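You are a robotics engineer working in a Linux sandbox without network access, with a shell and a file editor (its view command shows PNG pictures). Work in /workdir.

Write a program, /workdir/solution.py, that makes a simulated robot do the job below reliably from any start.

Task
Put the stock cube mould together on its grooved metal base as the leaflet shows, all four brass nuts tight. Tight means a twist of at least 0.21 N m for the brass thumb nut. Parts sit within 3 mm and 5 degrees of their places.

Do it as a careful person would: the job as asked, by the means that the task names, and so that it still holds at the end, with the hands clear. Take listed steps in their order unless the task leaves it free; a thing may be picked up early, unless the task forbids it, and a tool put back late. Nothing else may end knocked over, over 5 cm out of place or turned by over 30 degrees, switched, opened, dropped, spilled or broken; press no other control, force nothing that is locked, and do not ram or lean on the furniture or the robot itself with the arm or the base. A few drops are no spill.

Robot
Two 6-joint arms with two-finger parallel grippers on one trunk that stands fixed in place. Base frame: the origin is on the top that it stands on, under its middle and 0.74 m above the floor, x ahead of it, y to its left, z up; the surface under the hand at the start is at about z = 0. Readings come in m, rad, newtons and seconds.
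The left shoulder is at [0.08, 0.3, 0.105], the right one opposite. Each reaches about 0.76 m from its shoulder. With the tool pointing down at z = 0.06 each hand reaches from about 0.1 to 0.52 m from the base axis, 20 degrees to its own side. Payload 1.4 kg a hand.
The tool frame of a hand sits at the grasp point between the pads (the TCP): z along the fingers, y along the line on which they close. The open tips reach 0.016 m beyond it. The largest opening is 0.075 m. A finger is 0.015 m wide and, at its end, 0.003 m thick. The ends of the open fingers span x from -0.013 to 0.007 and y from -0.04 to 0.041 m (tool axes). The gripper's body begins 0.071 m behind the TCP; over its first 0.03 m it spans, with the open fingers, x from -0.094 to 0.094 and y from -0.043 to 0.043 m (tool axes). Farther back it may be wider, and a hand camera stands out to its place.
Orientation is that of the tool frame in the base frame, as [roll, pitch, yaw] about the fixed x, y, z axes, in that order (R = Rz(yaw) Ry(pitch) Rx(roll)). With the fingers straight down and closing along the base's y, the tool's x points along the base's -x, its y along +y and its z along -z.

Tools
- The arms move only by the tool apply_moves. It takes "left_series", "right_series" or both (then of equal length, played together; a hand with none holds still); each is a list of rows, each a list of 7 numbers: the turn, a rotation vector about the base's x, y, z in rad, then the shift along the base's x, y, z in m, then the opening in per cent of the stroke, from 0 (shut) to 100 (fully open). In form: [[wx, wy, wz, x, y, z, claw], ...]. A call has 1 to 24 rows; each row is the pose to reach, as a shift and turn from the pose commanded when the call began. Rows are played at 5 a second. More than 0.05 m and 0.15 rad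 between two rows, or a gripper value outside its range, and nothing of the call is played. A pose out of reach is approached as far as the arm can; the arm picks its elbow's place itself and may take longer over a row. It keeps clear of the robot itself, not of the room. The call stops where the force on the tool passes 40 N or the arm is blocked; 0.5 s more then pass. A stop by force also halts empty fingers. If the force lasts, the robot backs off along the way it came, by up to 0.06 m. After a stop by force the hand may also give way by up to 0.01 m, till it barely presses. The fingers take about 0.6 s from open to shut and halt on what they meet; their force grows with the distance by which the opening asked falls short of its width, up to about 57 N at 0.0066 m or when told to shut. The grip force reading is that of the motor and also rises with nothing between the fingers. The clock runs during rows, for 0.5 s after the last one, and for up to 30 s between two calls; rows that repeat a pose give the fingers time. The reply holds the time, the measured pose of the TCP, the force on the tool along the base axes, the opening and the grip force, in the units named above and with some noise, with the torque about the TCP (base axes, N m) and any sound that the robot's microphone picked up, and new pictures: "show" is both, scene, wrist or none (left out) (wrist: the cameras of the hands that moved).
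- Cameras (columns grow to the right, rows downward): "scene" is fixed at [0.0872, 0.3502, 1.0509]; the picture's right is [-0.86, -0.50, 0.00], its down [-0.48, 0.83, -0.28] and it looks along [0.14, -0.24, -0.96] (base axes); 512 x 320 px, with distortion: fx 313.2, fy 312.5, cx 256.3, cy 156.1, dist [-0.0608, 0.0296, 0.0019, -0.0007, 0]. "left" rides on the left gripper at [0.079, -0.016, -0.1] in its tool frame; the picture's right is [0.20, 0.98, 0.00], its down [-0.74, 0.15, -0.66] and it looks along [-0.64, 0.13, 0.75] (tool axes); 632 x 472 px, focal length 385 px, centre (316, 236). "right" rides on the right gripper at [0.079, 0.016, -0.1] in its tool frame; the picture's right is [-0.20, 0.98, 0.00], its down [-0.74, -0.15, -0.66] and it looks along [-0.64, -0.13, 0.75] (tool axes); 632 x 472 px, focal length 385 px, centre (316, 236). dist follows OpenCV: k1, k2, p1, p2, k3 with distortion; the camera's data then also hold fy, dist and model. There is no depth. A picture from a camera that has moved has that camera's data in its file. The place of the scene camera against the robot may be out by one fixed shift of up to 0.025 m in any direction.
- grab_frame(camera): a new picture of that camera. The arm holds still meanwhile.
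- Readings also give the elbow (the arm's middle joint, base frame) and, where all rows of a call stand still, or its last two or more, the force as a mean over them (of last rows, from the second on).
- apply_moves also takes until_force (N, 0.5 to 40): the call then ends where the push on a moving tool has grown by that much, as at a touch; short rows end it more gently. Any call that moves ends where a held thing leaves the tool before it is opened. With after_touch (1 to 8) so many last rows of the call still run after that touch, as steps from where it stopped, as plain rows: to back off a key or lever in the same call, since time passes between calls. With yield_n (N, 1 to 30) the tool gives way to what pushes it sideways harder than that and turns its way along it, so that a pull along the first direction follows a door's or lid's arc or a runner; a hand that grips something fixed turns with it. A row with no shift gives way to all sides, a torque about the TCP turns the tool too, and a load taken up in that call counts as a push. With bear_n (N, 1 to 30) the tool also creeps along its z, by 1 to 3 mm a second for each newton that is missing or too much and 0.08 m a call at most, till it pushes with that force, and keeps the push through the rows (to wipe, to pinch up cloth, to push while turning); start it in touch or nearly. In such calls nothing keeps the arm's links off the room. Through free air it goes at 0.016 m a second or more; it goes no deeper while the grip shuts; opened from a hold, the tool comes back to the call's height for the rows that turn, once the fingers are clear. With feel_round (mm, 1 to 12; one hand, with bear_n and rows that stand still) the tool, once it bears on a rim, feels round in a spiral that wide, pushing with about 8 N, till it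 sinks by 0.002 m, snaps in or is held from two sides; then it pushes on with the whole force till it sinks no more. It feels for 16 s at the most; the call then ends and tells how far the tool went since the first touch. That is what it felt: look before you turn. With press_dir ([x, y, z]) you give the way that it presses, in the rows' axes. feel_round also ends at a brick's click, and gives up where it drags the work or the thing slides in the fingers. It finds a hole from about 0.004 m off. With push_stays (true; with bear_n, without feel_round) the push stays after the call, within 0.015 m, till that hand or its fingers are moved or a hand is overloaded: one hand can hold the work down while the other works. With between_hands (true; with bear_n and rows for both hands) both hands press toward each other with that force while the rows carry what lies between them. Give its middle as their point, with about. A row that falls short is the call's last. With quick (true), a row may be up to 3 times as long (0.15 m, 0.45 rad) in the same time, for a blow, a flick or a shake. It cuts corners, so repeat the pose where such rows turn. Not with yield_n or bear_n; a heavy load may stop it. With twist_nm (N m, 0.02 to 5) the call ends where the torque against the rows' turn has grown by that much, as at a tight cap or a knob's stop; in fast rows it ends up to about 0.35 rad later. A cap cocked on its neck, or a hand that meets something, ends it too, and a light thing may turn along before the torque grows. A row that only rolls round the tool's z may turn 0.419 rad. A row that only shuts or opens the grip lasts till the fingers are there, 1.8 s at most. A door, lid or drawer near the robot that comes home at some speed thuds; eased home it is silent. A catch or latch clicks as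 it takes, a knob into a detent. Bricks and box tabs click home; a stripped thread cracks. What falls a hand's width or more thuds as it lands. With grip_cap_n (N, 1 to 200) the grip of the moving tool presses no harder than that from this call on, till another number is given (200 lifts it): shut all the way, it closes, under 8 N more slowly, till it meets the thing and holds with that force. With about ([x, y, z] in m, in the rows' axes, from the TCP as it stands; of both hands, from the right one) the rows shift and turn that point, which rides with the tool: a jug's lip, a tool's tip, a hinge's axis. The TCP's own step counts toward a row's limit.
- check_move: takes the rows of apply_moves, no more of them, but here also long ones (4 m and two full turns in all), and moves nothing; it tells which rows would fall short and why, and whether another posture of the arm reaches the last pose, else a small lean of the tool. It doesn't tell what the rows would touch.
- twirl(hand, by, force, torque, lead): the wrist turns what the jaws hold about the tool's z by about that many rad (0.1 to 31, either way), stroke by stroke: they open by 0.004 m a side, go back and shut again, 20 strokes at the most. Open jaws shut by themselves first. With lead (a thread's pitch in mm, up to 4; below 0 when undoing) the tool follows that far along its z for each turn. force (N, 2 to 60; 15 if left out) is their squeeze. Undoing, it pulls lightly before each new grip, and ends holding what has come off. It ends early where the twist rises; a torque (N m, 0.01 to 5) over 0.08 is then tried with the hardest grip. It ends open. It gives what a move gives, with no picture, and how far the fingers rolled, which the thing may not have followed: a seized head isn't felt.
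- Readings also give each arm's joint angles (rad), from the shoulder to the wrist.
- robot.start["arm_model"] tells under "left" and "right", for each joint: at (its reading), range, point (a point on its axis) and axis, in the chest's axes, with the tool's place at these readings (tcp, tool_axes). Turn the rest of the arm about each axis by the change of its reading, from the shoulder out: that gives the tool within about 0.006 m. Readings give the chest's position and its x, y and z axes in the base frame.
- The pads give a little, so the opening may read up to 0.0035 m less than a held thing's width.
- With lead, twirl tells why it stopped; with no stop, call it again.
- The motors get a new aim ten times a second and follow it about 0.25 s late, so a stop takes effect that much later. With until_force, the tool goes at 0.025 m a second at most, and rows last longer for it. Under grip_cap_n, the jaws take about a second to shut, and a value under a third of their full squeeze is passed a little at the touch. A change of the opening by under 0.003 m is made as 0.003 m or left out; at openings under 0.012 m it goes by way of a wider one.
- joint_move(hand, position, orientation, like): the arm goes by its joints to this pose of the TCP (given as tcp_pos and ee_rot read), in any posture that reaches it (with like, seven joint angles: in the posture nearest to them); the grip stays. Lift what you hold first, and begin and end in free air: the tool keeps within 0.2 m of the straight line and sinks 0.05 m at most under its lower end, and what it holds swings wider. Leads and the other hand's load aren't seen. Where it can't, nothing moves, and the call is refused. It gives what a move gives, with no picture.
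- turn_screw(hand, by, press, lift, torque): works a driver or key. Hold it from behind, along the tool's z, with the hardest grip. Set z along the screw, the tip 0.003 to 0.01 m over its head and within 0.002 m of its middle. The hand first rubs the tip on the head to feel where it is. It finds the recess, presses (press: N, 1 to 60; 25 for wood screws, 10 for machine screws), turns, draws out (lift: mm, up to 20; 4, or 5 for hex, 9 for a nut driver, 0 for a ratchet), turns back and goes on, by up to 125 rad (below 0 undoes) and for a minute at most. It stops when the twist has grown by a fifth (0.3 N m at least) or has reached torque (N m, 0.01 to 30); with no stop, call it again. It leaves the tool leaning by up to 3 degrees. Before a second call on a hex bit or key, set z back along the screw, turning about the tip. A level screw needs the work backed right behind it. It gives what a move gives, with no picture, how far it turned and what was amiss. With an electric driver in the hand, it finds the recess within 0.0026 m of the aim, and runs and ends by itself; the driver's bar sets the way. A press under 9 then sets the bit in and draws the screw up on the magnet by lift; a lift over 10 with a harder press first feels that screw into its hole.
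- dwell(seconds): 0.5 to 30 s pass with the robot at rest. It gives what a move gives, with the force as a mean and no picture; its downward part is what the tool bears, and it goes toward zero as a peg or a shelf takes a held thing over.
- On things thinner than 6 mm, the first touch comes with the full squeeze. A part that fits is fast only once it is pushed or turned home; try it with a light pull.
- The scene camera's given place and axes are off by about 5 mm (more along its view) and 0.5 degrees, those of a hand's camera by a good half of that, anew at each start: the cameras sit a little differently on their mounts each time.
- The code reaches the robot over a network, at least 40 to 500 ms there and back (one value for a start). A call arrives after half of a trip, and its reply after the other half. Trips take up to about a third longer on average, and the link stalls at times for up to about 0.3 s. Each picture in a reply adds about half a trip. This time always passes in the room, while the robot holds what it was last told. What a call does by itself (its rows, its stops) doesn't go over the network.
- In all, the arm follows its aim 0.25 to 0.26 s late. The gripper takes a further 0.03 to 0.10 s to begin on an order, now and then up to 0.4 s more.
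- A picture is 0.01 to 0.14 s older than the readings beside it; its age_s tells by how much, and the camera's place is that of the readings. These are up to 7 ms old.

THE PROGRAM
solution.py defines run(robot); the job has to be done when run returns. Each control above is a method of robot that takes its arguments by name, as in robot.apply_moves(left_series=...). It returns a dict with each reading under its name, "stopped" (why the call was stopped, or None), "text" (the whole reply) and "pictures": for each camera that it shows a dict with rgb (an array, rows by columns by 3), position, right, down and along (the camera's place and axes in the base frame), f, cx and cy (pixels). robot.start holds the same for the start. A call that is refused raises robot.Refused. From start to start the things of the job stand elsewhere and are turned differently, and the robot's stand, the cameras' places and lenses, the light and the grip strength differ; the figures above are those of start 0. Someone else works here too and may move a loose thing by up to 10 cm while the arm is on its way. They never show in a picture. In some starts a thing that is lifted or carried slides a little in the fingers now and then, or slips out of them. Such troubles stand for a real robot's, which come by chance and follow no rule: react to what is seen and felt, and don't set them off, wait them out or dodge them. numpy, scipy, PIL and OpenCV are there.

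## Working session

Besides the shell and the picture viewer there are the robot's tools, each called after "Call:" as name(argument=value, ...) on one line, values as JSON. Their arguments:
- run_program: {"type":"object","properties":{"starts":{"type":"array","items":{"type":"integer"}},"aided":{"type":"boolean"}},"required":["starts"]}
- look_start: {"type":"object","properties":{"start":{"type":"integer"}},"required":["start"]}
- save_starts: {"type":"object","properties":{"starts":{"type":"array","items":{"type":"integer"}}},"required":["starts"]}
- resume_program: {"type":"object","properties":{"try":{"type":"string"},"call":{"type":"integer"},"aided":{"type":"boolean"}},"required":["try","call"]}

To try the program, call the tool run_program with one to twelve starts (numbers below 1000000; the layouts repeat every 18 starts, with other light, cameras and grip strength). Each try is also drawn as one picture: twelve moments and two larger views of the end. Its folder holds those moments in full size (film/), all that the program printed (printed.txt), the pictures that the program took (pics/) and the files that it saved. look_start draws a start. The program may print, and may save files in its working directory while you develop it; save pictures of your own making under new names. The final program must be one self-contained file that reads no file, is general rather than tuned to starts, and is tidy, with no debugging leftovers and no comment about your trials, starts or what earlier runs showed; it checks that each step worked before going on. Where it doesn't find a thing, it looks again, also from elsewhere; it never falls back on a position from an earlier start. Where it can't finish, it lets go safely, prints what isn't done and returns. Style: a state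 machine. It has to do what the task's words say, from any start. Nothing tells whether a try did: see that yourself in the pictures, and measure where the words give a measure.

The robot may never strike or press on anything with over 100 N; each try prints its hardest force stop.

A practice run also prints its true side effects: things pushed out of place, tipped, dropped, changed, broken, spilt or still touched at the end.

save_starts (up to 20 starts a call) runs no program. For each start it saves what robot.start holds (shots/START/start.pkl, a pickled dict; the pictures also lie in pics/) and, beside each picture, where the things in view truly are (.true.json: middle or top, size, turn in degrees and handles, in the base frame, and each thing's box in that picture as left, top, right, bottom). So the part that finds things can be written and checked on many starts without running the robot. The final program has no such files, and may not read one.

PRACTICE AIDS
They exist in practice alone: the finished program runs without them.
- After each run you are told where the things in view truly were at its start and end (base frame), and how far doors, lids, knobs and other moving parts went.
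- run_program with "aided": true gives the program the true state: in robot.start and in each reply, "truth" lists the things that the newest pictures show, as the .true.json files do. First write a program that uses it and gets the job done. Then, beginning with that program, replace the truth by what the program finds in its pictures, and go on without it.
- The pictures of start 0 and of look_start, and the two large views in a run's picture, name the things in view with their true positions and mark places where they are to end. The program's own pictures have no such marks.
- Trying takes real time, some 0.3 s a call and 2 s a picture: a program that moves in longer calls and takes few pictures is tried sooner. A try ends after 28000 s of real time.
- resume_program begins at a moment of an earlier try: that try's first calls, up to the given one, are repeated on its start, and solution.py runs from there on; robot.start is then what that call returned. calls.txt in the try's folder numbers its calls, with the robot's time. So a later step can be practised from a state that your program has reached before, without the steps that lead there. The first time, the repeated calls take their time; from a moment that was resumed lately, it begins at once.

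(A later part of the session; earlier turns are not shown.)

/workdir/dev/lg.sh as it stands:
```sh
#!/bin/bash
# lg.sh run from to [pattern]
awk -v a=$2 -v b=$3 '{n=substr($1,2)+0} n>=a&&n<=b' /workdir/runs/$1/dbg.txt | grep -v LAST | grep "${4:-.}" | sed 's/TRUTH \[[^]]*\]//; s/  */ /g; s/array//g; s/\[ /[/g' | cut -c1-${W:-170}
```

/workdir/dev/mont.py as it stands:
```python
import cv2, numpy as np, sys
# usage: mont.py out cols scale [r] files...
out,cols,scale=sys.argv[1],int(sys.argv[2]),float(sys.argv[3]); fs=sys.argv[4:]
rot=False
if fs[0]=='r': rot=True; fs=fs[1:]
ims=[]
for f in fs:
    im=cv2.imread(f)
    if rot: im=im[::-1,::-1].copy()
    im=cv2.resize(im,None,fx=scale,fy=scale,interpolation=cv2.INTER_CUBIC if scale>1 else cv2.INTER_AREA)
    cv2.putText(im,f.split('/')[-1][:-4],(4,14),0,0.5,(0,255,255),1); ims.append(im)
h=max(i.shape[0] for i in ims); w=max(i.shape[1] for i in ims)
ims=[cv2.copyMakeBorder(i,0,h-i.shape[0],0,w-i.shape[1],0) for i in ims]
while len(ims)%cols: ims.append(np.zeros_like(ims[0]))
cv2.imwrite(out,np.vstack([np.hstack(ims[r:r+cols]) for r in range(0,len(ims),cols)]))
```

```bash
cd /workdir; cat src/30_belief.py
```

```text
# ----------------------------------------------------------------------------------------------
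# What the robot believes: a tree of frames whose errors share one Kalman filter
# ----------------------------------------------------------------------------------------------

STATES = 256


def spread(shift, angle):
    """Standard deviations of a pose, from those of its shifts (m) and turns (rad)."""
    return np.r_[np.broadcast_to(shift, 3), np.broadcast_to(angle, 3)]


def lying(shift, yaw):
    return spread((shift, shift, 0.0001), (0.0005, 0.0005, yaw))


class Frame:
    """A camera or a part, placed relative to its parent (None is the base frame)."""

    def __init__(self, belief, kind=None):
        self.belief, self.kind, self.shape = belief, kind, SHAPES.get(kind)
        self.states = belief.enrol(self, 6)
        self.parent = self.local = self.pivot = self.seat = None

    def put(self, parent, local, deviation, pivot=flat()):
        """Places the frame. Its deviations, now and later, count from the pivot, which is a pose in the frame."""
        self.parent, self.local, self.pivot = parent, local, pivot
        self.belief.reset(self.states, np.zeros(6))
        self.loosen(deviation)

    def loosen(self, deviation):
        twists = adjoint(self.pivot) * deviation
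        self.belief.covariance[self.states, self.states] += twists @ twists.T

    def nudge(self, change):
        if self.local is not None:
            self.local = self.local @ step(change)

    def save(self):
        return self.local

    def restore(self, local):
        self.local = local

    def pose(self):
        return self.local if self.parent is None else self.parent.pose() @ self.local

    def sensitivity(self):
        """The twist (base frame) that each of the filter's states gives this frame."""
        twists = np.zeros((6, STATES)) if self.parent is None else self.parent.sensitivity()
        twists[:, self.states] = adjoint(self.pose())
        return twists

    def root(self):
        """The rack or base that a part is in, or else the part itself."""
        return self.parent if isinstance(self.parent, Frame) else self

    def on_table(self):
        """Whether a part is known to rest on the table, right way up."""
        return self.parent is None and self.local is not None and tilt_of(self.local) < 0.1 and self.local[2, 3] < 0.004


class Match:
    """How well a part's model agreed with a picture."""

    def __init__(self, points=0.0, edges=0.0):
        self.points, self.edges = points, edges

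    @staticmethod
    def of(matches):
        points = sum(match.points for match in matches)
        return Match(points, sum(match.points * match.edges for match in matches) / max(points, 1e-6))

    def share(self):
        return self.edges * self.points / (self.points + 8)

    def evidence(self):
        return self.points * (self.edges - 0.45)

    def good(self, share=0.5, points=12):
        return self.points >= points and self.edges >= share


class Belief:
    def __init__(self):
        self.covariance = np.zeros((STATES, STATES))
        self.members, self.parts, self.used = [], [], 0
        self.random = np.random.default_rng(0)

    def enrol(self, member, count):
        self.used += count
        states = slice(self.used - count, self.used)
        self.members.append((member, states))
        return states

    def part(self, kind):
        self.parts.append(Frame(self, kind))
        return self.parts[-1]

    def known(self, *kinds):
        return [part for part in self.parts if part.root().local is not None and (not kinds or part.kind in kinds)]

    def family(self, part):
        return [other for other in self.parts if other.root() is part.root()]

    def reset(self, states, deviation):
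        self.covariance[states, :] = self.covariance[:, states] = 0
        self.covariance[states, states] = np.diag(np.asarray(deviation) ** 2)

    def nudge(self, change):
        for member, states in self.members:
            member.nudge(change[states])

    def doubt(self, frame, other):
        """Standard deviations of a frame's pose (in its own axes) as seen from another frame."""
        twists = adjoint(inverse(frame.pose())) @ (frame.sensitivity() - other.sensitivity())
        return np.sqrt(np.maximum(np.diag(twists @ self.covariance @ twists.T), 0))

    def unhidden(self, points, eye):
        """Which points (base frame) no known part hides from the eye."""
        clear = np.ones(len(points), bool)
        for part in self.known():
            into = inverse(part.pose())
            local, origin = apply(into, points), apply(into, eye)
            ray = local - origin
            low, high = part.shape.solids[:, 0].min(0), part.shape.solids[:, 1].max(0)
            with np.errstate(divide="ignore", invalid="ignore"):
                one, two = (low - origin) / ray, (high - origin) / ray
            enter = np.minimum(one, two).max(1)
            near = np.flatnonzero(clear & (np.maximum(one, two).min(1) > enter) & (enter < 1))
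            clear[near] = ~part.shape.hides(local[near], origin)
        return clear

    def save(self):
        return [member.save() for member, _ in self.members], self.covariance.copy()

    def restore(self, saved):
        for (member, _), mean in zip(self.members, saved[0]):
            member.restore(mean)
        self.covariance = saved[1].copy()

    def settle_on(self, options, attempt, least=0.0):
        """Attempts each option from the present belief. Keeps what came of the best, if its merit is over the least."""
        before = self.save()
        best = (least, before)
        for option in options:
            if (merit := attempt(option)) > best[0]:
                best = (merit, self.save())
            self.restore(before)
        self.restore(best[1])
        return best[0] > least

    def learn(self, picture, camera, parts):
        """Fits the parts to a picture and updates the filter; gives their matches."""
        fit = Fit(self, picture, camera, parts, np.zeros(STATES))
        guess = fit.search() if fit.reach > 3 else fit.best_of([fit.origin, *fit.swarm(fit.origin)])
        change = fit.gain @ guess
        self.nudge(change)
        fit = Fit(self, picture, camera, parts, -change)
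        guess, information, matches = fit.refine(fit.origin, (3, 2, 2, 2))
        self.nudge(fit.gain @ guess - change)
        self.covariance -= fit.gain @ (np.eye(len(guess)) - np.linalg.inv(information)) @ fit.gain.T
        self.covariance = (self.covariance + self.covariance.T) / 2
        return dict(zip(parts, matches))

    def observe(self, picture, camera, parts, need, doubts=(), may_hide=None):
        """Learns from a picture if each group of parts in need agrees with it; gives their matches, or None.

        While they agree poorly, each of the doubts (frames with added deviations) is tried in turn.
        """
        before, best = self.save(), None
        for count, doubt in enumerate(({}, *doubts)):
            self.restore(before)
            for frame, deviation in doubt.items():
                frame.loosen(deviation)
            matches = self.learn(picture, camera, parts)
            groups = [Match.of([matches[part] for part in group]) for group in need]
            merit = np.mean([match.share() for match in [Match.of(matches.values()), *groups]])
            if best is None or merit > best[0] + 0.025:
                best = (merit, groups, self.save())
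            if all(match.good(0.68 if count else 0.8, 0) or match.points < 8 for match in best[1]):
                break
        agreed = all(match.good() or may_hide in group and match.points < 45 for group, match in zip(need, best[1]))
        self.restore(best[2] if agreed else before)
        return best[1] if agreed else None


class Fit:
    """The fit of some parts to one picture.

    Its unknowns are a vector with a standard normal prior, which basis turns into a twist of each
    part relative to the camera, and gain into a change of the filter's states.
    """

    def __init__(self, belief, picture, camera, parts, mean):
        self.belief, self.picture, self.parts = belief, picture, parts
        self.eye = camera.pose()
        own = camera.sensitivity()
        self.world = [part.pose() for part in parts]
        self.seen = [inverse(self.eye) @ T for T in self.world]
        twists = np.vstack([adjoint(inverse(T)) @ (part.sensitivity() - own) for T, part in zip(self.world, parts)])
        values, vectors = np.linalg.eigh(twists @ belief.covariance @ twists.T)
        values, vectors = np.sqrt(values[values > 1e-11]), vectors[:, values > 1e-11]
        self.basis = (vectors * values).reshape(len(parts), 6, -1)
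        self.gain = belief.covariance @ twists.T @ (vectors / values)
        self.offset = (twists @ mean).reshape(-1, 6)
        self.origin = -(vectors / values).T @ self.offset.ravel()
        rows = [part.shape.facing(inverse(M)[:3, 3]) for part, M in zip(parts, self.seen)]
        self.owner = np.concatenate([np.full(len(r), k) for k, r in enumerate(rows)])
        self.rows = np.vstack(rows)
        points, directions = self.placed(np.array(self.world))
        clear = belief.unhidden(points, self.eye[:3, 3])
        points, directions = self.placed(np.array(self.seen))
        pixels, self.normals, length = picture.project(points, directions)
        size = np.array([picture.width, picture.height])
        keep = clear & (points[:, 2] > 0.03) & (length > 0.15) & (np.abs(pixels - size / 2) < size / 2 + 60).all(1)
        self.rows, self.owner, self.normals = self.rows[keep], self.owner[keep], self.normals[keep]
        self.reach, self.stride = 0.0, 1 + len(self.rows) // 350
        if keep.any():
            slopes = self.slopes(np.array(self.seen), points[keep], self.normals, slice(None))
            self.reach = np.percentile(np.linalg.norm(slopes, axis=1), 80)

    def poses(self, guess):
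        return np.array([M @ step(twist) for M, twist in zip(self.seen, self.offset + self.basis @ guess)])

    def placed(self, poses, some=slice(None)):
        T, rows = poses[self.owner[some]], self.rows[some]
        return (np.einsum("nij,nj->ni", T[:, :3, :3], rows[:, :3]) + T[:, :3, 3],
                np.einsum("nij,nj->ni", T[:, :3, :3], rows[:, 3:6]))

    def slopes(self, poses, points, normals, some):
        """How far each unknown moves each edge point across its edge, in pixels."""
        pull = np.c_[normals, -(normals * points[:, :2]).sum(1) / points[:, 2]] * self.picture.focal[0] / points[:, 2:]
        pull = np.einsum("nij,ni->nj", poses[self.owner[some], :3, :3], pull)
        twist = np.c_[pull, np.cross(self.rows[some, :3], pull)]
        return np.einsum("ni,nij->nj", twist, self.basis[self.owner[some]])

    def refine(self, guess, reaches, stride=1):
        """Pulls the model onto the nearest edges; gives the unknowns, their information and the matches."""
        information, matches = np.eye(len(guess)), [Match() for _ in self.parts]
        for reach in reaches:
            poses = self.poses(guess)
            some = np.arange(0, len(self.rows), stride)
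            points, directions = self.placed(poses, some)
            pixels, normals, _ = self.picture.project(points, directions)
            free = self.picture.lookup(self.picture.free, pixels) > 0
            if free.sum() < 6:
                break
            some, points, pixels, normals = some[free], points[free], pixels[free], normals[free]
            offset, clarity = self.picture.snap(pixels, normals, reach)
            slopes = self.slopes(poses, points, normals, some)
            weight = self.rows[some, 12] * clarity ** 2 / (1 + (offset / (0.35 * reach + 0.2)) ** 2) ** 2
            count = np.bincount(self.owner[some], self.rows[some, 12], len(self.parts))
            # The errors along one part's edges go together, so many points count for little more than some.
            weight *= stride / (1.0 + 0.5 * reach) ** 2 / (1 + stride * count[self.owner[some]] / 150)
            information = np.eye(len(guess)) + slopes.T @ (slopes * weight[:, None])
            guess = guess + np.linalg.solve(information, slopes.T @ (weight * offset) - guess)
            hits = np.bincount(self.owner[some], self.rows[some, 12] * clarity * np.exp(-0.5 * offset ** 2), len(self.parts))
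            matches = [Match(stride * n, h / max(n, 1e-6)) for n, h in zip(count, hits)]
        return guess, information, matches

    def swarm(self, centre, count=250):
        """Lets many guesses round one slide onto edges at once, in a linear model; gives the best different ends."""
        poses, some = self.poses(centre), np.arange(0, len(self.rows), self.stride)
        points, directions = self.placed(poses, some)
        pixels, normals, _ = self.picture.project(points, directions)
        free = self.picture.lookup(self.picture.free, pixels) > 0
        if free.sum() < 6:
            return []
        some, reach = some[free], int(np.clip(3.5 * self.reach, 8, 40))
        offsets, clarities = self.picture.nearest(pixels[free], normals[free], reach)
        slopes = self.slopes(poses, points[free], normals[free], some)
        axes = np.linalg.svd(slopes, full_matrices=False)[2][:14]
        slopes, middle, size = slopes @ axes.T, axes @ centre, len(axes)
        products = (slopes[:, :, None] * slopes[:, None]).reshape(len(some), -1)
        scatter = self.belief.random.uniform(0.05, 0.6, (count, 1)) * reach / max(self.reach, 2.5)
        moves = scatter * self.belief.random.normal(size=(count, size))
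        for width in np.geomspace(reach / 2.5, 1.5, 10):
            shifts = moves @ slopes.T
            at = np.arange(len(some)), np.clip(2 * (shifts + reach) + 0.5, 0, 4 * reach).astype(int)
            gaps, clarity = offsets[at] - shifts, clarities[at] * self.rows[some, 12]
            weight = clarity / (1 + (gaps / width) ** 2) ** 2 / width ** 2
            moves += np.linalg.solve(np.eye(size) + (weight @ products).reshape(-1, size, size),
                                     ((weight * gaps) @ slopes - middle - moves)[..., None])[..., 0]
        merit = (clarity * np.exp(-0.4 * gaps ** 2)).sum(1) / self.rows[some, 12].sum() - 0.001 * ((middle + moves) ** 2).sum(1)
        ends = []
        while len(ends) < 3 and merit.max() > 0:
            ends.append(centre + moves[merit.argmax()] @ axes)
            merit[np.abs(shifts - shifts[merit.argmax()]).mean(1) < 0.7] = 0
        return ends

    def best_of(self, starts):
        """Refines each start; gives the end that lies best on the picture's edges."""
        ends = []
        for start in starts:
            guess, _, matches = self.refine(start, (5, 3, 2, 2), self.stride)
            ends.append((Match.of(matches).share() - 0.002 * guess @ guess, guess))
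        return max(ends, key=lambda end: end[0])[1]

    def spots(self):
        """Points on and round the parts that lie on the table, with the colours they should show."""
        owners, points, colours = [], [], []
        for k, part in enumerate(self.parts):
            if part.on_table():
                length, width, height = part.shape.size
                angle = np.arange(24) * np.pi / 12
                ring = np.c_[np.cos(angle), np.sin(angle)]
                if part.kind != "nut":
                    ring /= np.abs(ring).max(1, keepdims=True)
                half = np.array([length, width]) / 2
                spots = np.r_[np.c_[ring * (half - min(0.005, width / 3)), np.full(24, height)],
                              np.c_[ring * (half + 0.008), np.zeros(24)]]
                clear = self.belief.unhidden(apply(self.world[k], spots), self.eye[:3, 3])
                owners += [k] * clear.sum()
                points += list(spots[clear])
                colours += list(np.repeat([part.shape.colour, TABLE], 24)[clear])
        return np.array(owners, int), np.reshape(points, (-1, 3)), np.array(colours, int)

    def pixels_of(self, guesses, owners, points):
        """The pixels of some points of the parts, for each of many guesses."""
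        pixels = np.zeros((len(guesses), len(points), 2))
        for k in np.unique(owners):
            twists = self.offset[k] + guesses @ self.basis[k].T
            moved = points[owners == k] @ Rotation.from_rotvec(twists[:, 3:]).as_matrix().transpose(0, 2, 1) + twists[:, None, :3]
            pixels[:, owners == k] = self.picture.pixels(apply(self.seen[k], moved))
        return pixels

    def search(self):
        """Tries many guesses from the prior, then refines the most promising ones."""
        picture, random = self.picture, self.belief.random
        count = np.bincount(self.owner)[self.owner]
        chance = self.rows[:, 12] / np.sqrt(count)
        some = random.choice(len(self.rows), min(200, len(self.rows)), False, chance / chance.sum())
        angles, spots = np.arctan2(self.normals[some, 1], self.normals[some, 0]), self.spots()

        def colour_merit(guesses):
            if not len(spots[0]):
                return np.zeros(len(guesses))
            shares = picture.lookup(picture.colours(), self.pixels_of(guesses, *spots[:2])).astype(float)
            right = np.take_along_axis(shares, spots[2][None, :, None], 2)[..., 0]
            return right.sum(1) / (shares.sum((1, 2)) + 3)

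        def merit(guesses, width):
            pixels = self.pixels_of(guesses, self.owner[some], self.rows[some, :3])
            free = picture.lookup(picture.free, pixels)
            hits = picture.hits(picture.edge_maps(), pixels, angles, width) * free
            return hits.sum(1) / (free.sum(1) + 12) + 0.6 * colour_merit(guesses) - 0.002 * (guesses ** 2).sum(1)

        guesses = random.normal(size=(800, len(self.origin))) * random.uniform(0.2, 1.5, (800, 1))
        for width, scatter in ((max(4.0, self.reach / 3), 0.35), (max(3.0, self.reach / 6), 0.15)):
            best = guesses[np.argsort(-merit(guesses, width))[:30]]
            guesses = np.r_[best, np.repeat(best, 16, 0) + random.normal(size=(480, len(self.origin))) * scatter]
        starts = np.r_[guesses[np.argsort(-merit(guesses, 3.0))[[0, 1, 3, 8, 20, 50]]], [self.origin]]
        ends = np.array([self.refine(guess, (10, 7, 5, 3, 3), self.stride)[0] for guess in starts])
        ends = ends[np.argsort(-merit(ends, 1.5))]
        return self.best_of([*ends[:2], *self.swarm(ends[0])])
```

```bash
cd /workdir; dev/lg.sh 028_start232 385 418 | head -70; ls runs/028_start232/ov | awk '$1>"0398" && $1<"0419"'
```

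```text
[386] open 0.016 -> 0.0161 0.0 F [-0.3 1.8 -0.6] T [-30. 0. -60.]
[387] go [0.8 -0.4 -1.1 -0.3 -0.3 1.4] F [-3.1 3.6 -1.8]
[387] STATE inspect 793s
[388] obs l OK b984:0.90 c93:0.97 0.5s F [-2.7 3. -1.4] op 16.1
[388] POOR cross rack#2:199:0.56
[388] INSPECT cross slat#14 [0.1 0.7 0.1 2.4 0.3 -1.2] inbase [-75.1 0.4 34. ] yaw -2.0 tilt 0 [0.02, 0.048]
[388] STATE progress 795s
[388] STATE choose 795s
[388] STATE consider 795s
[388] PLAN (0.38, 'right', 'lid#1', 'tilt', 0.1, ([0., 0., 16.]), 'seat', '', '', ([0., 0., 41.])) 0.1s
[388] STATE pick 795s
[390] travel left [1.8 2.2 -4.6 -150.5 40.1 7.2]
[391] travel right [0.4 -0.4 1. -8.3 0.9 -4.4]
[392] obs r OK l119:0.88 0.1s F [2.4 -0.1 0.6] op 34.0
[393] go [-0.1 -0.4 -0.1 -1.7 -13.3 -1. ] F [-0.2 -0.7 0.6]
[394] obs r OK l112:0.83 0.4s F [0.4 -0.2 0.9] op 34.0
[395] go [-0.3 -0.7 1.3 1.8 1.5 6.2] F [3.9 -0.9 0.3]
[396] obs r OK l109:0.84 0.1s F [2. 0. 0.6] op 34.0
[397] open 0 -> 0.0156 50.5 F [2.3 -0.5 -0.8] T [30. 10. 70.]
[397] STATE carry 807s
[398] go [0.9 0.1 5.7 -0.9 -9.2 -0.6] F [0.2 -0.8 -3.9]
[399] obs r OK l91:0.88 0.1s F [-0.3 -1.1 -3.4] op 15.6
[399] rel [-233.8 -62.8 -7.3 1.1 17.1 -3109.2] inbase [234. 61.2 51. ] yaw -90.0 tilt 0 [0.033, 0.069]
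[401] travel right [0.2 -0.4 -2.3 -9.8 26. 3.8]
[402] obs r OK b381:0.87 l90:0.75 | b383:0.87 l91:0.79 0.7s F [0.9 -0.4 0. ] op 15.6
[402] rel [-43. -54.4 52.7 -27. -13.1 -2.7] inbase [44.2 53.6 111. ] yaw 88.0 tilt 2 [0.09, 0.131]
[403] travel right [-0.4 -0.8 -1.3 4. -5.9 -0.5]
[404] obs r OK b175:0.84 l91:0.74 | b175:0.86 l91:0.82 0.5s F [2.9 1.4 0.1] op 15.6
[404] rel [-41.7 55. 51.5 11.4 2.6 -1.1] inbase [43. -55.5 109. ] yaw 88.0 tilt 0 [0.091, 0.127]
[405] travel right [-0.2 0.7 1.6 -0. 3.7 1.1]
[406] obs r OK b39:0.79 l92:0.76 | b37:0.79 l92:0.81 0.5s F [2.2 1. -1.1] op 15.6
[406] rel [-0.1 0.3 40.8 -4.6 -0.8 -1.4] inbase [1. -1. 99.] yaw 88.0 tilt 0 [0.081, 0.117]
[406] STATE fit 830s
[407] go [-0.5 -0.4 -1.6 0.6 2.7 -0.2] F [1.6 1.3 -1.2]
[408] obs r OK b94:0.87 l92:0.78 | b95:0.88 l92:0.84 0.5s F [2. 1.8 -1. ] op 15.6
[408] rel [0.9 -0.7 14. -6.7 -0. 0.2] inbase [1. 0. 72.] yaw 88.0 tilt 0 [0.055, 0.09]
[409] go [-0.5 -0.1 1.6 3.2 -1. -0.7] F [0.2 1.5 0.3]
[410] step [-0.9 0.5 -0.1 1.7 1.3 0.5] F [3.3 2.9 -1. ] T [-60. -20. -60.] inbase [2. 0.1 60. ] yaw 88.0 tilt 0 [0.042, 0.078] 
[411] step [-0.8 0.6 -1.2 1.1 2.3 0.3] F [2.7 2.4 0.6] T [-120. -20. -20.] inbase [2. 0.1 59. ] yaw 88.0 tilt 0 [0.041, 0.077] 
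[412] obs r OK b136:0.92 l92:0.87 0.1s F [3.3 2.7 -0.3] op 15.6
[412] rel [-0. -0.5 -0.2 -1.3 -0.8 -0.5] inbase [2. 0.1 59. ] yaw 88.0 tilt 0 [0.041, 0.077]
[412] STATE release 841s
[414] open 0.034 -> 0.0336 0.1 F [2.1 1.1 -0.5] T [-20. 70. -20.]
[415] go [-1.1 -0.6 -2.8 -6.4 10.7 -1. ] F [-2.8 -1.6 -1. ]
[415] STATE inspect 845s
[416] travel right [-0.1 1.5 -3.4 -3.2 3.7 -1. ]
[417] obs r OK b428:0.82 l138:0.80 0.4s F [0.6 1.4 1.8] op 33.6
[417] INSPECT lid#1 [-0.8 -0.7 0.3 0. 3.7 -0.1] inbase [2. 0.1 59. ] yaw 88.0 tilt 0 [0.041, 0.076]
[417] STATE progress 848s
[417] STATE choose 848s
[417] STATE consider 848s
[417] PLAN (0.59, 'right', 'bar#4', 'tilt', 0.1, ([0., 0., 4.]), 'seat', '', '', ([-60., 0., 54.])) 0.4s
[417] STATE pick 848s
[418] travel right [1.3 -0.5 -0.1 0.5 0.1 3.3]
0399.jpg
0402.jpg
0404.jpg
0406.jpg
0408.jpg
0412.jpg
0417.jpg
```

```bash
cd /workdir; python3 dev/mont.py /tmp/m.jpg 2 1.0 runs/028_start232/ov/{0402,0404,0412,0417}.jpg
```

```text
(no output)
```

View /tmp/m.jpg

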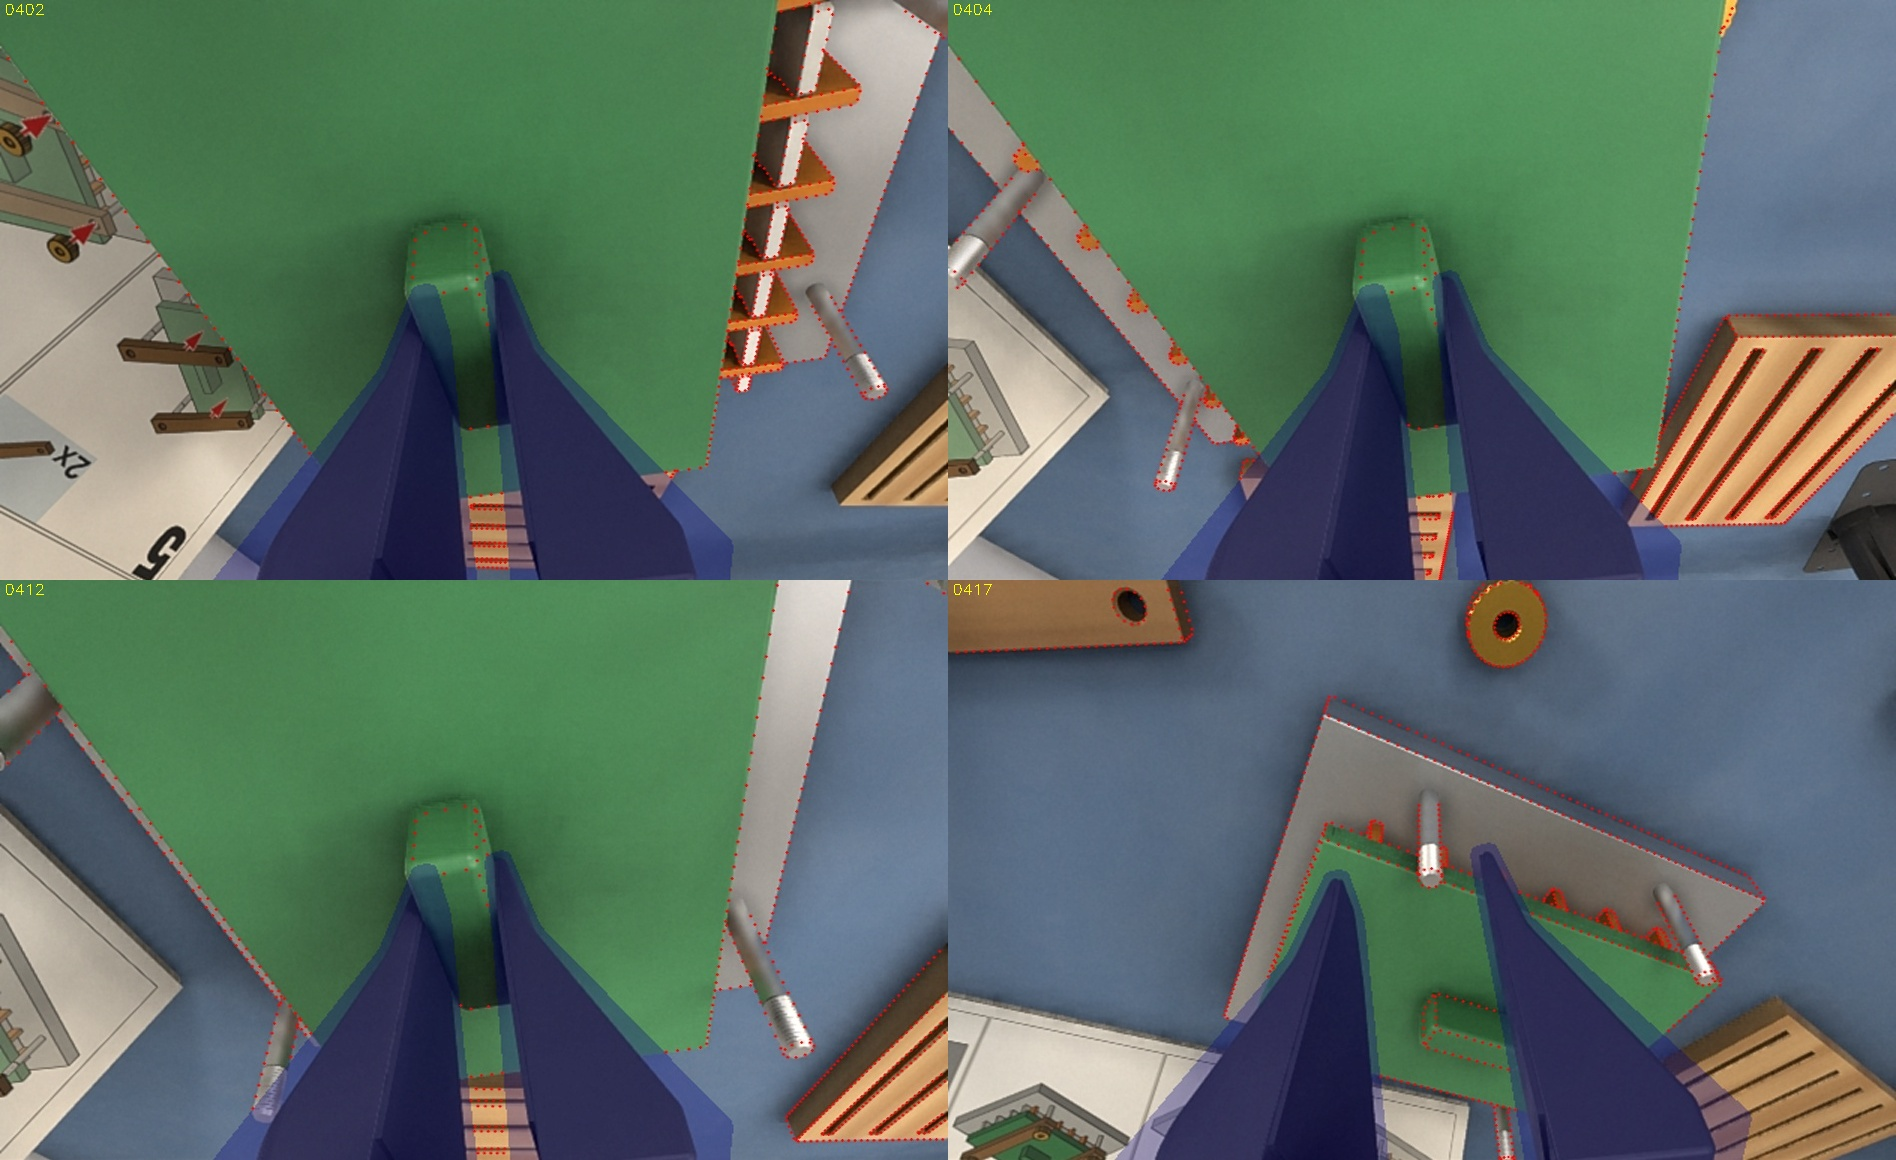

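```bash
cd /workdir; cat src/40_arm.py; cat dev/dv.py
```

```text
# ----------------------------------------------------------------------------------------------
# The arms: kinematics, their errors, and the moves that the robot is asked for
# ----------------------------------------------------------------------------------------------

JOINTS = [0, 1, 3, 4, 5, 6]
STROKE = 0.075
FLIP = np.diag([-1.0, 1.0, -1.0])
# For each joint: how far its command must lead to overcome friction, its backlash (rad), its spring (N m / rad).
DEAD_BAND = np.array([0.006, 0.0115, 0.0095, 0.0105, 0.01, 0.0065])
BACKLASH = np.array([0.0023, 0.0, 0.0, 0.0007, 0.002, 0.0007])
STIFFNESS = np.array([90.0, 95.0, 95.0, 10.0, 11.0, 10.0])
# How far the readings may be off: by offsets of the joints, by the sag of four of them, and by play at the tool.
OFFSETS, SAGS, PLAY = (0.01, 0.012, 0.02, 0.05, 0.04, 0.06), (0.028, 0.03, 0.04, 0.03), spread(0.0012, 0.004)
PARKED = 1.35
# The robot as the left arm meets it, in rods (two ends and a radius): the mast and its foot, two plates, two shoulders.
RODS = np.array([(0, 0, 0.1, -0.18, 0, 0.5, 0.018), (0, 0, -0.01, 0, 0, 0, 0.064),
                 (0.06, 0.229, 0, 0.06, 0.371, 0, 0.056), (0.06, -0.229, 0, 0.06, -0.371, 0, 0.056),
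                 (0.06, 0.3, 0, 0.06, 0.3, 0.13, 0.043), (0.06, -0.3, 0, 0.06, -0.3, 0.37, 0.055)])
AMPLE = 0.04


def row_between(A, B, claw):
    return [*turn_of(B[:3, :3] @ A[:3, :3].T).tolist(), *(B[:3, 3] - A[:3, 3]).tolist(), float(claw)]


class Chain:
    """A turning base, three pitch joints in one plane, a sideways wrist and a roll."""

    def __init__(self, start, side):
        model = start["arm_model"][side]
        q, self.range = np.array(model["at"])[JOINTS], np.array(model["range"])[JOINTS]
        point, axis = np.array(model["point"])[JOINTS] + start["chest position"], np.array(model["axis"])[JOINTS]
        self.foot = point[0] * (1, 1, 0)
        self.sign = np.sign(axis[0, 2])
        outward = np.cross(axis[1], EZ)
        wrist = point[4] + axis[4] * (axis[4] @ (point[5] - point[4]))
        plane = np.array([[(p - self.foot) @ outward, p[2]] for p in (point[1], point[2], point[3], wrist)])
        links = np.diff(plane, axis=0)
        self.shoulder, self.lengths = plane[0], np.linalg.norm(links, axis=1)
        self.bends = wrap(np.arctan2(links[:, 0], links[:, 1]) - np.cumsum(q[1:4]))
        self.reach = np.array(model["tool_axes"]) @ (np.array(model["tcp"]) + start["chest position"] - wrist)

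    def forward(self, q):
        """The tool's pose, and a point on and the direction of each joint's axis."""
        heading = turn(EZ * self.sign * q[0])
        angles = np.cumsum(q[1:4]) + self.bends
        plane = np.cumsum(np.r_[[self.shoulder], np.c_[np.sin(angles), np.cos(angles)] * self.lengths[:, None]], 0)
        points = self.foot + plane[:, :1] * heading[:, 0] + plane[:, 1:] * EZ
        pitched = heading @ turn(EY * (q[1:4].sum() - np.pi))
        leaned = pitched @ turn(-EX * self.sign * (q[4] - np.pi / 2))
        R = leaned @ turn(-EZ * self.sign * q[5]) @ FLIP
        axes = np.array([EZ * self.sign, *[heading[:, 1]] * 3, -self.sign * pitched[:, 0], -self.sign * leaned[:, 2]])
        return pose(R, points[3] + R @ self.reach), np.r_[[self.foot], points, points[3:]], axes

    def tool(self, q):
        return self.forward(q)[0]

    def slopes(self, q):
        """The shift and turn of the tool (base axes) that each joint makes."""
        T, points, axes = self.forward(q)
        return np.c_[np.cross(axes, T[:3, 3] - points), axes].T

    def solve(self, T):
        """The joint angles for a tool pose; out of reach, the elbow comes out straight."""
        wrist = T[:3, 3] - T[:3, :3] @ self.reach - self.foot
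        heading = np.arctan2(wrist[1], wrist[0])
        R = turn(-EZ * heading) @ T[:3, :3] @ FLIP
        pitch, lean, roll = np.arctan2(R[0, 2], R[2, 2]), -np.arcsin(np.clip(R[1, 2], -1, 1)), np.arctan2(R[1, 0], R[1, 1])
        last = pitch + np.pi + self.bends[2]
        span = np.array([np.hypot(wrist[0], wrist[1]), wrist[2]]) - self.shoulder
        span -= self.lengths[2] * np.array([np.sin(last), np.cos(last)])
        upper, lower = self.lengths[:2]
        cosine = (span @ span - upper ** 2 - lower ** 2) / (2 * upper * lower)
        elbow = np.arccos(np.clip(cosine, -1, 1))
        first = np.arctan2(span[0], span[1]) - np.arctan2(lower * np.sin(elbow), upper + lower * np.cos(elbow))
        q1 = first - self.bends[0]
        q2 = first + elbow - self.bends[1] - q1
        return np.array([self.sign * heading, q1, q2, pitch + np.pi - q1 - q2, np.pi / 2 - self.sign * lean, -self.sign * roll])

    def room(self, q):
        """The least angle that any joint has left, with a straight elbow counted as a limit."""
        return min((q - self.range[:, 0]).min(), (self.range[:, 1] - q).min(), (q[2] + self.bends[1] - self.bends[0] - 0.3) / 2)


class Hand:
    """One arm: where its tool truly is, as far as the filter knows, and how to send it somewhere."""

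    def __init__(self, robot, belief, side):
        self.robot, self.belief, self.side = robot, belief, side
        self.chain = Chain(robot.start, side)
        self.outward = 1 if side == "left" else -1
        # Joint offsets (6), the stand's pose (6), sag of four joints (4), passing play at the tool (6).
        self.errors = np.zeros(22)
        self.states = belief.enrol(self, 22)
        self.play_states = slice(self.states.stop - 6, self.states.stop)
        self.q, self.slack, self.friction = None, np.zeros(6), np.ones(6)
        self.held = self.grip = self.picture = None
        self.read(robot.start)
        self.command, self.claw = self.motors, 100.0
        # The offsets come to some degrees, yet the tool's point is read to some millimetres: the stand makes up for them.
        deviations = np.diag(np.r_[OFFSETS, spread(0.003, 0.015), SAGS, PLAY])
        deviations[6:9] -= self.chain.slopes(self.q)[:3] @ deviations[:6]
        belief.covariance[self.states, self.states] = deviations @ deviations.T
        self.camera = Frame(belief)
        self.camera.put(self, inverse(self.reading) @ Picture(robot.start["pictures"][side]).place, spread(0.0025, 0.004))
        self.fingers = Frame(belief)
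        self.fingers.put(self, np.eye(4), spread(0.0001, 0.001))

    def nudge(self, change):
        self.errors = self.errors + change

    def save(self):
        return self.errors.copy()

    def restore(self, errors):
        self.errors = errors.copy()

    def loosen(self, deviation):
        self.belief.covariance[self.play_states, self.play_states] += np.diag(deviation ** 2)

    def levers(self, q):
        """For joints 1 to 4, about how hard the arm's weight turns them."""
        T, points, axes = self.chain.forward(q)
        weight = (points[4] + T[:3, 3]) / 2
        return np.cross(weight - points[1:5], axes[1:5])[:, 2] - (0.3, 0.2, 0, 0)

    def bent(self, q):
        return q + self.errors[:6] + np.r_[0, self.errors[12:16] * self.levers(q), 0]

    def stand(self):
        foot = pose(np.eye(3), self.chain.foot)
        return foot @ step(self.errors[6:12]) @ inverse(foot)

    def pose_at(self, q):
        return self.stand() @ self.chain.tool(self.bent(q)) @ step(self.errors[16:])

    def pose(self):
        return self.pose_at(self.q)

    def sensitivity(self):
        _, points, axes = self.chain.forward(self.bent(self.q))
        joints = adjoint(self.stand()) @ np.c_[np.cross(points, axes), axes].T
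        twists = np.zeros((6, STATES))
        twists[:, self.states] = np.c_[joints, adjoint(pose(np.eye(3), self.chain.foot)),
                                       joints[:, 1:5] * self.levers(self.q), adjoint(self.pose())]
        return twists

    def solve(self, T):
        """The joint readings at which the tool truly is at T, and the room that the joints have there."""
        bent = self.chain.solve(inverse(self.stand()) @ T @ inverse(step(self.errors[16:])))
        q = 2 * bent - self.bent(bent - self.errors[:6]) - self.errors[:6]
        return q, self.chain.room(q)

    def fade(self, kept):
        """Keeps only a share of what is known about the play at the tool."""
        play, covariance = self.play_states, self.belief.covariance
        self.errors[16:] *= kept
        covariance[play, :] *= kept
        covariance[:, play] *= kept
        covariance[play, play] += np.diag((1 - kept ** 2) * PLAY ** 2)

    def recall(self, q):
        """Thinks of the arm as standing at other readings, to study a picture that was taken there."""
        if q is not self.q:
            self.q = q
            self.fade(0.0)

    def read(self, reply):
        """Takes in the readings of a reply. The play at the tool changes as the arm moves."""
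        side = self.side
        reading = pose(Rotation.from_euler("xyz", reply[side + "_ee_rot"]).as_matrix(), reply[side + "_tcp_pos"])
        self.motors = (self.chain.solve(reading) + np.array(reply[side + "_joint angles"])[JOINTS]) / 2
        if self.q is None:
            self.q = self.motors
        else:
            self.q = np.clip(self.q, self.motors - BACKLASH, self.motors + BACKLASH)
            moved = twist_of(inverse(self.reading) @ reading)
            self.fade(np.exp(-np.linalg.norm(moved[:3]) / 0.04 - np.linalg.norm(moved[3:]) / 0.3 - 0.15))
        self.reading, self.opening = reading, reply[side + "_opening"]
        self.force, self.torque = np.array(reply[side + "_force"]), np.array(reply[side + "_ft_torque"])

    def play(self, changes, claws=None, touch=False, speed=1.0, **options):
        """Plays changes of the joint commands, in as many rows as they need."""
        start, command = self.q, self.command
        limits = self.chain.range + (0.012, -0.012)
        changes = [np.clip(command + change, *limits.T) - command for change in changes]
        rows = [(command, self.chain.tool(command), self.claw)]
        for change, claw in zip(changes, claws or [self.claw] * len(changes)):
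            before = rows[-1]
            for count in itertools.count(1):
                postures = np.linspace(before[0], command + change, count + 1)[1:]
                poses = [before[1], *map(self.chain.tool, postures)]
                gaps = np.array([twist_of(inverse(A) @ B) for A, B in zip(poses, poses[1:])])
                if max(np.linalg.norm(gaps[:, :3], axis=1).max() / 0.047, np.linalg.norm(gaps[:, 3:], axis=1).max() / 0.14,
                       np.abs(postures[0] - before[0]).max() / 0.2) < speed:
                    break
            rows += [(q, T, claw) for q, T in zip(postures, poses[1:])]
        if np.abs(rows[-1][0] - rows[-2][0]).max() > 0.06:
            rows.append(rows[-1])
        if speed > 1:
            options["quick"] = True
        while len(rows) > 1:
            series = [row_between(rows[0][1], T, claw) for _, T, claw in rows[1:25]]
            reply = self.robot.apply_moves(**{self.side + "_series": series}, **options)
            self.read(reply)
            rows = rows[len(series):]
            self.command, _, self.claw = rows[0]
            short = next((why for what, why in reply.items() if "out of reach" in what), None)
            if reply["stopped"] or short:
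                ends = np.where(self.motors < self.chain.range.mean(1), *self.chain.range.T)
                self.command = np.where(np.abs(ends - self.motors) < 0.03, ends, self.motors) if short else self.motors
                self.slack = self.command - self.motors
                raise (Setback if reply["stopped"] else OutOfReach)(f"{self.side} arm: {reply['stopped'] or short}")
        self.note_slack(start, changes, touch)
        if not touch and np.abs(self.command - self.q - self.slack).max() > 0.035 and np.linalg.norm(self.force) > 12:
            self.slack = self.command - self.q
            self.relax()
            raise Setback(f"the {self.side} arm has met something")

    def note_slack(self, start, changes, touch):
        """Keeps track of how far each command now leads its joint, and learns the dead bands."""
        steps = np.diff([np.zeros(6), *changes], axis=0)
        last = np.zeros(6)
        for one in steps:
            last = np.where(one * last >= 0, last + one, np.where(np.abs(one) > 0.002, one, last))
        way, band, steady = np.sign(last), self.dead_band(self.q), np.abs(changes[-1] - last) < 0.002
        driven = ((np.abs(last) > 2.3 * band) | steady & ((self.q - start) * way > 0.003)) & (not touch)
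        self.q = np.where(driven, self.motors - way * BACKLASH, self.q)
        grown = changes[-1] - (self.q - start)
        if np.abs(changes[-1]).max() < 0.4 and (np.abs(self.slack) < 1.5 * band).all():
            turned = driven & steady & (self.slack * way < -0.85 * band)
            self.friction += 0.15 * turned * (np.clip(self.friction * np.abs(grown) / band / 2, 0.4, 2.2) - self.friction)
        self.slack = self.slack + grown
        if not touch:
            self.slack = np.where(driven, way * band, np.clip(self.slack, -1.4 * band, 1.4 * band))

    def dead_band(self, q):
        """How far each command has to lead before its joint moves; the shoulder sticks more at long reach."""
        return DEAD_BAND * self.friction * (1, 1 + 1.8 * self.levers(q)[0], 1, 1, 1, 1)

    def follow(self, path, claws=None, pushes=None, **options):
        """Goes through these joint readings; each command leads by what the joint's friction swallows.

        With pushes (a force at the tool for each row, base axes) it also leads by what the springs give.
        """
        changes, before, band = [], self.q, self.dead_band(path[-1])
        slack = np.clip(self.slack, -band, band)
        for k, q in enumerate(path):
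            way = q - before
            slack = np.where(np.abs(way) > 0.0015, np.sign(way) * band, slack)
            spring = 0.0 if pushes is None else pushes[k] @ self.chain.slopes(q)[:3] / STIFFNESS
            changes.append(q - self.q + slack + spring - self.slack)
            before = np.where(np.abs(way) > 0.0015, q, before)
        self.play(changes, claws, **options)

    def relax(self):
        """Takes back whatever push the arm has built up."""
        self.follow([self.q], touch=True)

    def trace(self, poses, **options):
        self.follow([self.posture(T) for T in poses], **options)

    def posture(self, T):
        """The joint readings for a pose; the tool leans outward or inward about its point if only that reaches it."""
        out = (T[:3, 3] - self.chain.foot) * (1, 1, 0)
        axis = np.cross(out, EZ) / np.linalg.norm(out)
        for lean in sorted(np.arange(45, -30 if np.linalg.norm(out) < 0.25 else -1, -1) * 0.02, key=abs):
            q, _ = self.solve(pose(turn(axis * lean) @ T[:3, :3], T[:3, 3]))
            roll = np.clip(q[5], *(self.chain.range[5] + (0.035, -0.035)))
            if abs(roll - q[5]) < 0.15 and self.chain.room(np.r_[q[:5], roll]) > 0.03:
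                return np.r_[q[:5], roll]
        raise OutOfReach(f"the {self.side} arm can't reach {T[:3, 3].round(3)}")

    def leeway(self, q):
        """About how far the gripper, its camera and the forearm are from where the robot would halt them, to spare itself."""
        T, joints, _ = self.chain.forward(q)
        mirror = np.array([1, self.outward, 1])
        balls = np.r_[apply(T, mirror * [(-0.033, 0, -0.069), (0.085, -0.02, -0.117)]), np.linspace(*joints[2:4], 7)] * mirror
        rods = np.r_[RODS, [[*joints[1] * mirror, *joints[2] * mirror, 0.035]]]
        along, off = rods[:, 3:6] - rods[:, :3], balls[:, None] - rods[:, :3]
        share = np.clip((off * along).sum(2) / (along ** 2).sum(1), 0, 1)
        gaps = np.linalg.norm(off - share[..., None] * along, axis=2) - rods[:, 6]
        return min(gaps[0].min() - 0.071, gaps[1].min() - 0.025, gaps[2:, 0].min() - 0.042)

    def exits(self, T, height):
        """Poses at a height over T from which to swing away. Near the robot they also lie to the side, the roomiest first."""
        if min(self.leeway(self.solve(raised(T, z))[0]) for z in (height / 2, height)) > AMPLE:
            return [raised(T, height)]
        options = []
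        for distance, angle in [(0, 0), *itertools.product((0.03, 0.06, 0.1), np.linspace(-1.6, 1.6, 5))]:
            shift = turn(EZ * angle) @ (distance, 0, height)
            with contextlib.suppress(OutOfReach):
                leeways = np.array([self.leeway(self.posture(shifted(T, share * shift))) for share in (1, 0.6, 0.3)])
                options.append((np.exp(-leeways / 0.02).sum() + 10 * distance, shifted(T, shift)))
        return [over for _, over in sorted(options, key=lambda option: option[0])[:3]]

    def barred(self, path, since=0):
        """Whether the robot says that it would halt the arm on a way through some joint readings, from one of them on."""
        if min(map(self.leeway, path)) > AMPLE:
            return False
        commands = path + np.sign(np.diff([self.q, *path], axis=0)) * self.dead_band(path[-1])
        here, stride = self.chain.tool(self.command), 1 + (len(path) - 1) // 24
        series = [row_between(here, self.chain.tool(q), self.claw) for q in commands[::-stride][::-1]]
        text = self.robot.check_move(**{self.side + "_series": series})["text"]
        return any(f"row {row + 1}: the arm would meet the robot's body" in text for row in range(since, len(series)))

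    def can_work_at(self, T):
        """Whether the robot would let the hand come down to a pose, from straight ahead, and move a little there."""
        stops = [raised(T, 0.06), raised(T, 0.03), *(shifted(T, 0.003 * (side - EZ)) for side in (EX, EY, -EX, -EY))]
        for over in self.exits(stops[0], 0.04):
            last = [self.posture(stop) for stop in (over, *stops)]
            ahead = np.r_[0, last[0][1:]]
            if not self.barred([*np.linspace(self.q, ahead, 7)[1:], *np.linspace(ahead, last[0], 7)[1:], *last[1:]], 6):
                return True
        return False

    def line(self, goal, pace=0.03):
        """Poses along the straight way from here to a goal."""
        here = self.pose()
        shift, spin = goal[:3, 3] - here[:3, 3], turn_of(goal[:3, :3] @ here[:3, :3].T)
        count = int(max(np.linalg.norm(shift) / pace, np.linalg.norm(spin) / 0.13)) + 1
        return [pose(turn(spin * k / count) @ here[:3, :3], here[:3, 3] + shift * k / count) for k in range(1, count + 1)]

    def go(self, goal, pace=0.025, **options):
        self.trace(self.line(goal, pace), **options)

    def points(self, opening=None):
        return gripper_points(self.claw * STROKE / 100 if opening is None else opening, self.camera.local[:3, 3])

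    def loaded_points(self):
        if self.held is None:
            return self.points()
        return np.r_[self.points(self.opening), apply(self.held.local, self.held.shape.outline())]

    def miss(self, goal):
        """Shift and turn (base axes) that are still missing to a pose."""
        here = self.pose()
        return np.r_[goal[:3, 3] - here[:3, 3], turn_of(goal[:3, :3] @ here[:3, :3].T)]

    def settle(self, goal, side=0.001, height=0.0015, lean=0.015, yaw=0.008, tries=3):
        """Corrects the pose until it is within these bounds of the goal; gives the number of moves made."""
        goal, bounds = self.pose_at(self.posture(goal)), np.array([side, side, height, lean, lean, yaw])
        for done in range(tries):
            miss = self.miss(goal)
            if (np.abs(miss) < bounds).all():
                return done
            slopes = self.chain.slopes(self.q) / bounds[:, None]
            options, leads = [], self.slack / self.dead_band(self.q)
            for moving in itertools.product((False, True), repeat=6):
                change = np.zeros(6)
                if any(moving):
                    change[list(moving)] = np.linalg.lstsq(slopes[:, list(moving)], miss / bounds, rcond=None)[0]
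                reverses = np.abs(np.sign(change) - leads) * moving
                cost = np.sum((miss / bounds - slopes @ change) ** 2) + 0.15 * sum(moving) + 0.1 * reverses.sum()
                options.append((cost, change))
            change = min(options, key=lambda option: option[0])[1]
            if not change.any():
                return done
            self.follow([np.clip(self.q + change, *self.chain.range.T)])
        return tries

    def stance(self, heading, radius=0.14, spin=0.0):
        """A pose high over the table, at a heading counted from straight ahead toward the arm's own side."""
        heading *= self.outward
        return tool_down(self.chain.foot + (radius * np.cos(heading), radius * np.sin(heading), 0.15), heading + spin)

    def parked(self):
        return raised(self.stance(PARKED, 0.22), 0.06)

    def heading_to(self, T):
        return np.arctan2(T[1, 3] - self.chain.foot[1], T[0, 3] - self.chain.foot[0])

    def open_to(self, width, rows=1, **options):
        claw = float(np.clip(100 * width / STROKE, 0, 100))
        self.play([np.zeros(6)] * rows, [claw] * rows, touch=True, **options)

    def look(self):
        """A new picture of the hand's camera, with the gripper taken out of it."""
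        reply = self.robot.apply_moves(**{self.side + "_series": [[0.0] * 6 + [self.claw]]}, show="wrist")
        before = self.q
        self.read(reply)
        self.slack = self.slack - (self.q - before)
        picture = self.picture = Picture(reply["pictures"][self.side])
        picture.free[int(0.82 * picture.height):] = 0
        for hull in finger_hulls(self.opening):
            picture.block(apply(inverse(self.camera.local), hull), 5)
        return picture

    def calibrate(self, data):
        """Finds the camera's place on the hand from the fingers in its picture."""
        picture = Picture(data)
        self.fingers.shape = fingers_shape(self.opening)
        self.belief.observe(picture, self.camera, [self.fingers], [[self.fingers]])
"""development drawing"""
from core import *
def overlay(belief,picture,camera,parts,gain=1.5,scale=2):
    im=np.clip(picture.rgb[:,:,::-1].astype('f')*gain,0,255).astype(np.uint8)
    im[picture.free==0]=(im[picture.free==0]*0.7+np.array([40,0,0])).astype('uint8')
    im=cv2.resize(im,None,fx=scale,fy=scale,interpolation=cv2.INTER_CUBIC)
    if parts:
        f=Fit(belief,picture,camera,parts,np.zeros(STATES)); P,_=f.placed(np.array(f.seen))
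        for p in picture.pixels(P):
            if picture.lookup(picture.free,p[None])[0]: cv2.circle(im,tuple((((p+.5)*scale-.5)*16).astype(int)),int(9*scale),(0,0,255),-1,cv2.LINE_AA,4)
    return im
def sheet(ims,cols,out,scale=1.0):
    ims=[cv2.resize(i,None,fx=scale,fy=scale,interpolation=cv2.INTER_AREA) for i in ims]
    h=max(i.shape[0] for i in ims); w=max(i.shape[1] for i in ims)
    ims=[cv2.copyMakeBorder(i,0,h-i.shape[0],0,w-i.shape[1],0) for i in ims]
    while len(ims)%cols: ims.append(ims[0]*0)
    cv2.imwrite(out,np.vstack([np.hstack(ims[r:r+cols]) for r in range(0,len(ims),cols)]))
def from_truth(belief,things,dev=(0.001,0.01)):
    names={'mould base':'base','mould lid':'lid','clamp bar':'bar','brass thumb nut':'nut'}; d={}
    for t in things: d.setdefault(t['name'],[]).append(flat(t['centre'][0],t['centre'][1],0,np.radians(t['yaw'])))
    out={}
    for n,k in names.items():
        for T in d.get(n,[]):
            p=belief.part(k); p.put(None,T,lying(*dev)); out.setdefault(k,[]).append(p)
    for n in ('long','cross'):
        Ts=d[n+' slat']; T=Ts[0].copy(); T[:3,3]=np.mean([t[:3,3] for t in Ts],0)
        r=belief.part(n+' rack'); r.put(None,T,lying(*dev)); out[r.kind]=[r]
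        for y in r.shape.slots:
            p=belief.part(n+' slat'); p.put(r,flat(0,y,RACK_FLOOR),spread((.0005,.0003,.0001),(.015,.001,.002))); out.setdefault(p.kind,[]).append(p)
    return out
def plot(x,y,title='',w=420,h=300,line=False):
    x,y=np.asarray(x,float),np.asarray(y,float); im=np.full((h,w,3),255,np.uint8)
    X=lambda v:(40+(v-x.min())/(np.ptp(x)+1e-9)*(w-50)); Y=lambda v:(h-20-(v-y.min())/(np.ptp(y)+1e-9)*(h-45))
    cv2.line(im,(int(X(0)),0),(int(X(0)),h),(200,200,200)); cv2.line(im,(0,int(Y(0))),(w,int(Y(0))),(200,200,200))
    P=np.c_[X(x),Y(y)].astype(np.int32)
    if line: cv2.polylines(im,[P],False,(0,150,0))
    for p in P: cv2.circle(im,tuple(map(int,p)),2,(200,0,0),-1)
    for t,p in ((title,(60,14)),(f'{y.max():.3g}',(0,28)),(f'{y.min():.3g}',(0,h-20)),(f'{x.min():.3g}',(40,h-4)),(f'{x.max():.3g}',(w-45,h-4))): cv2.putText(im,t,p,0,.42,(0,0,0))
    return im
```

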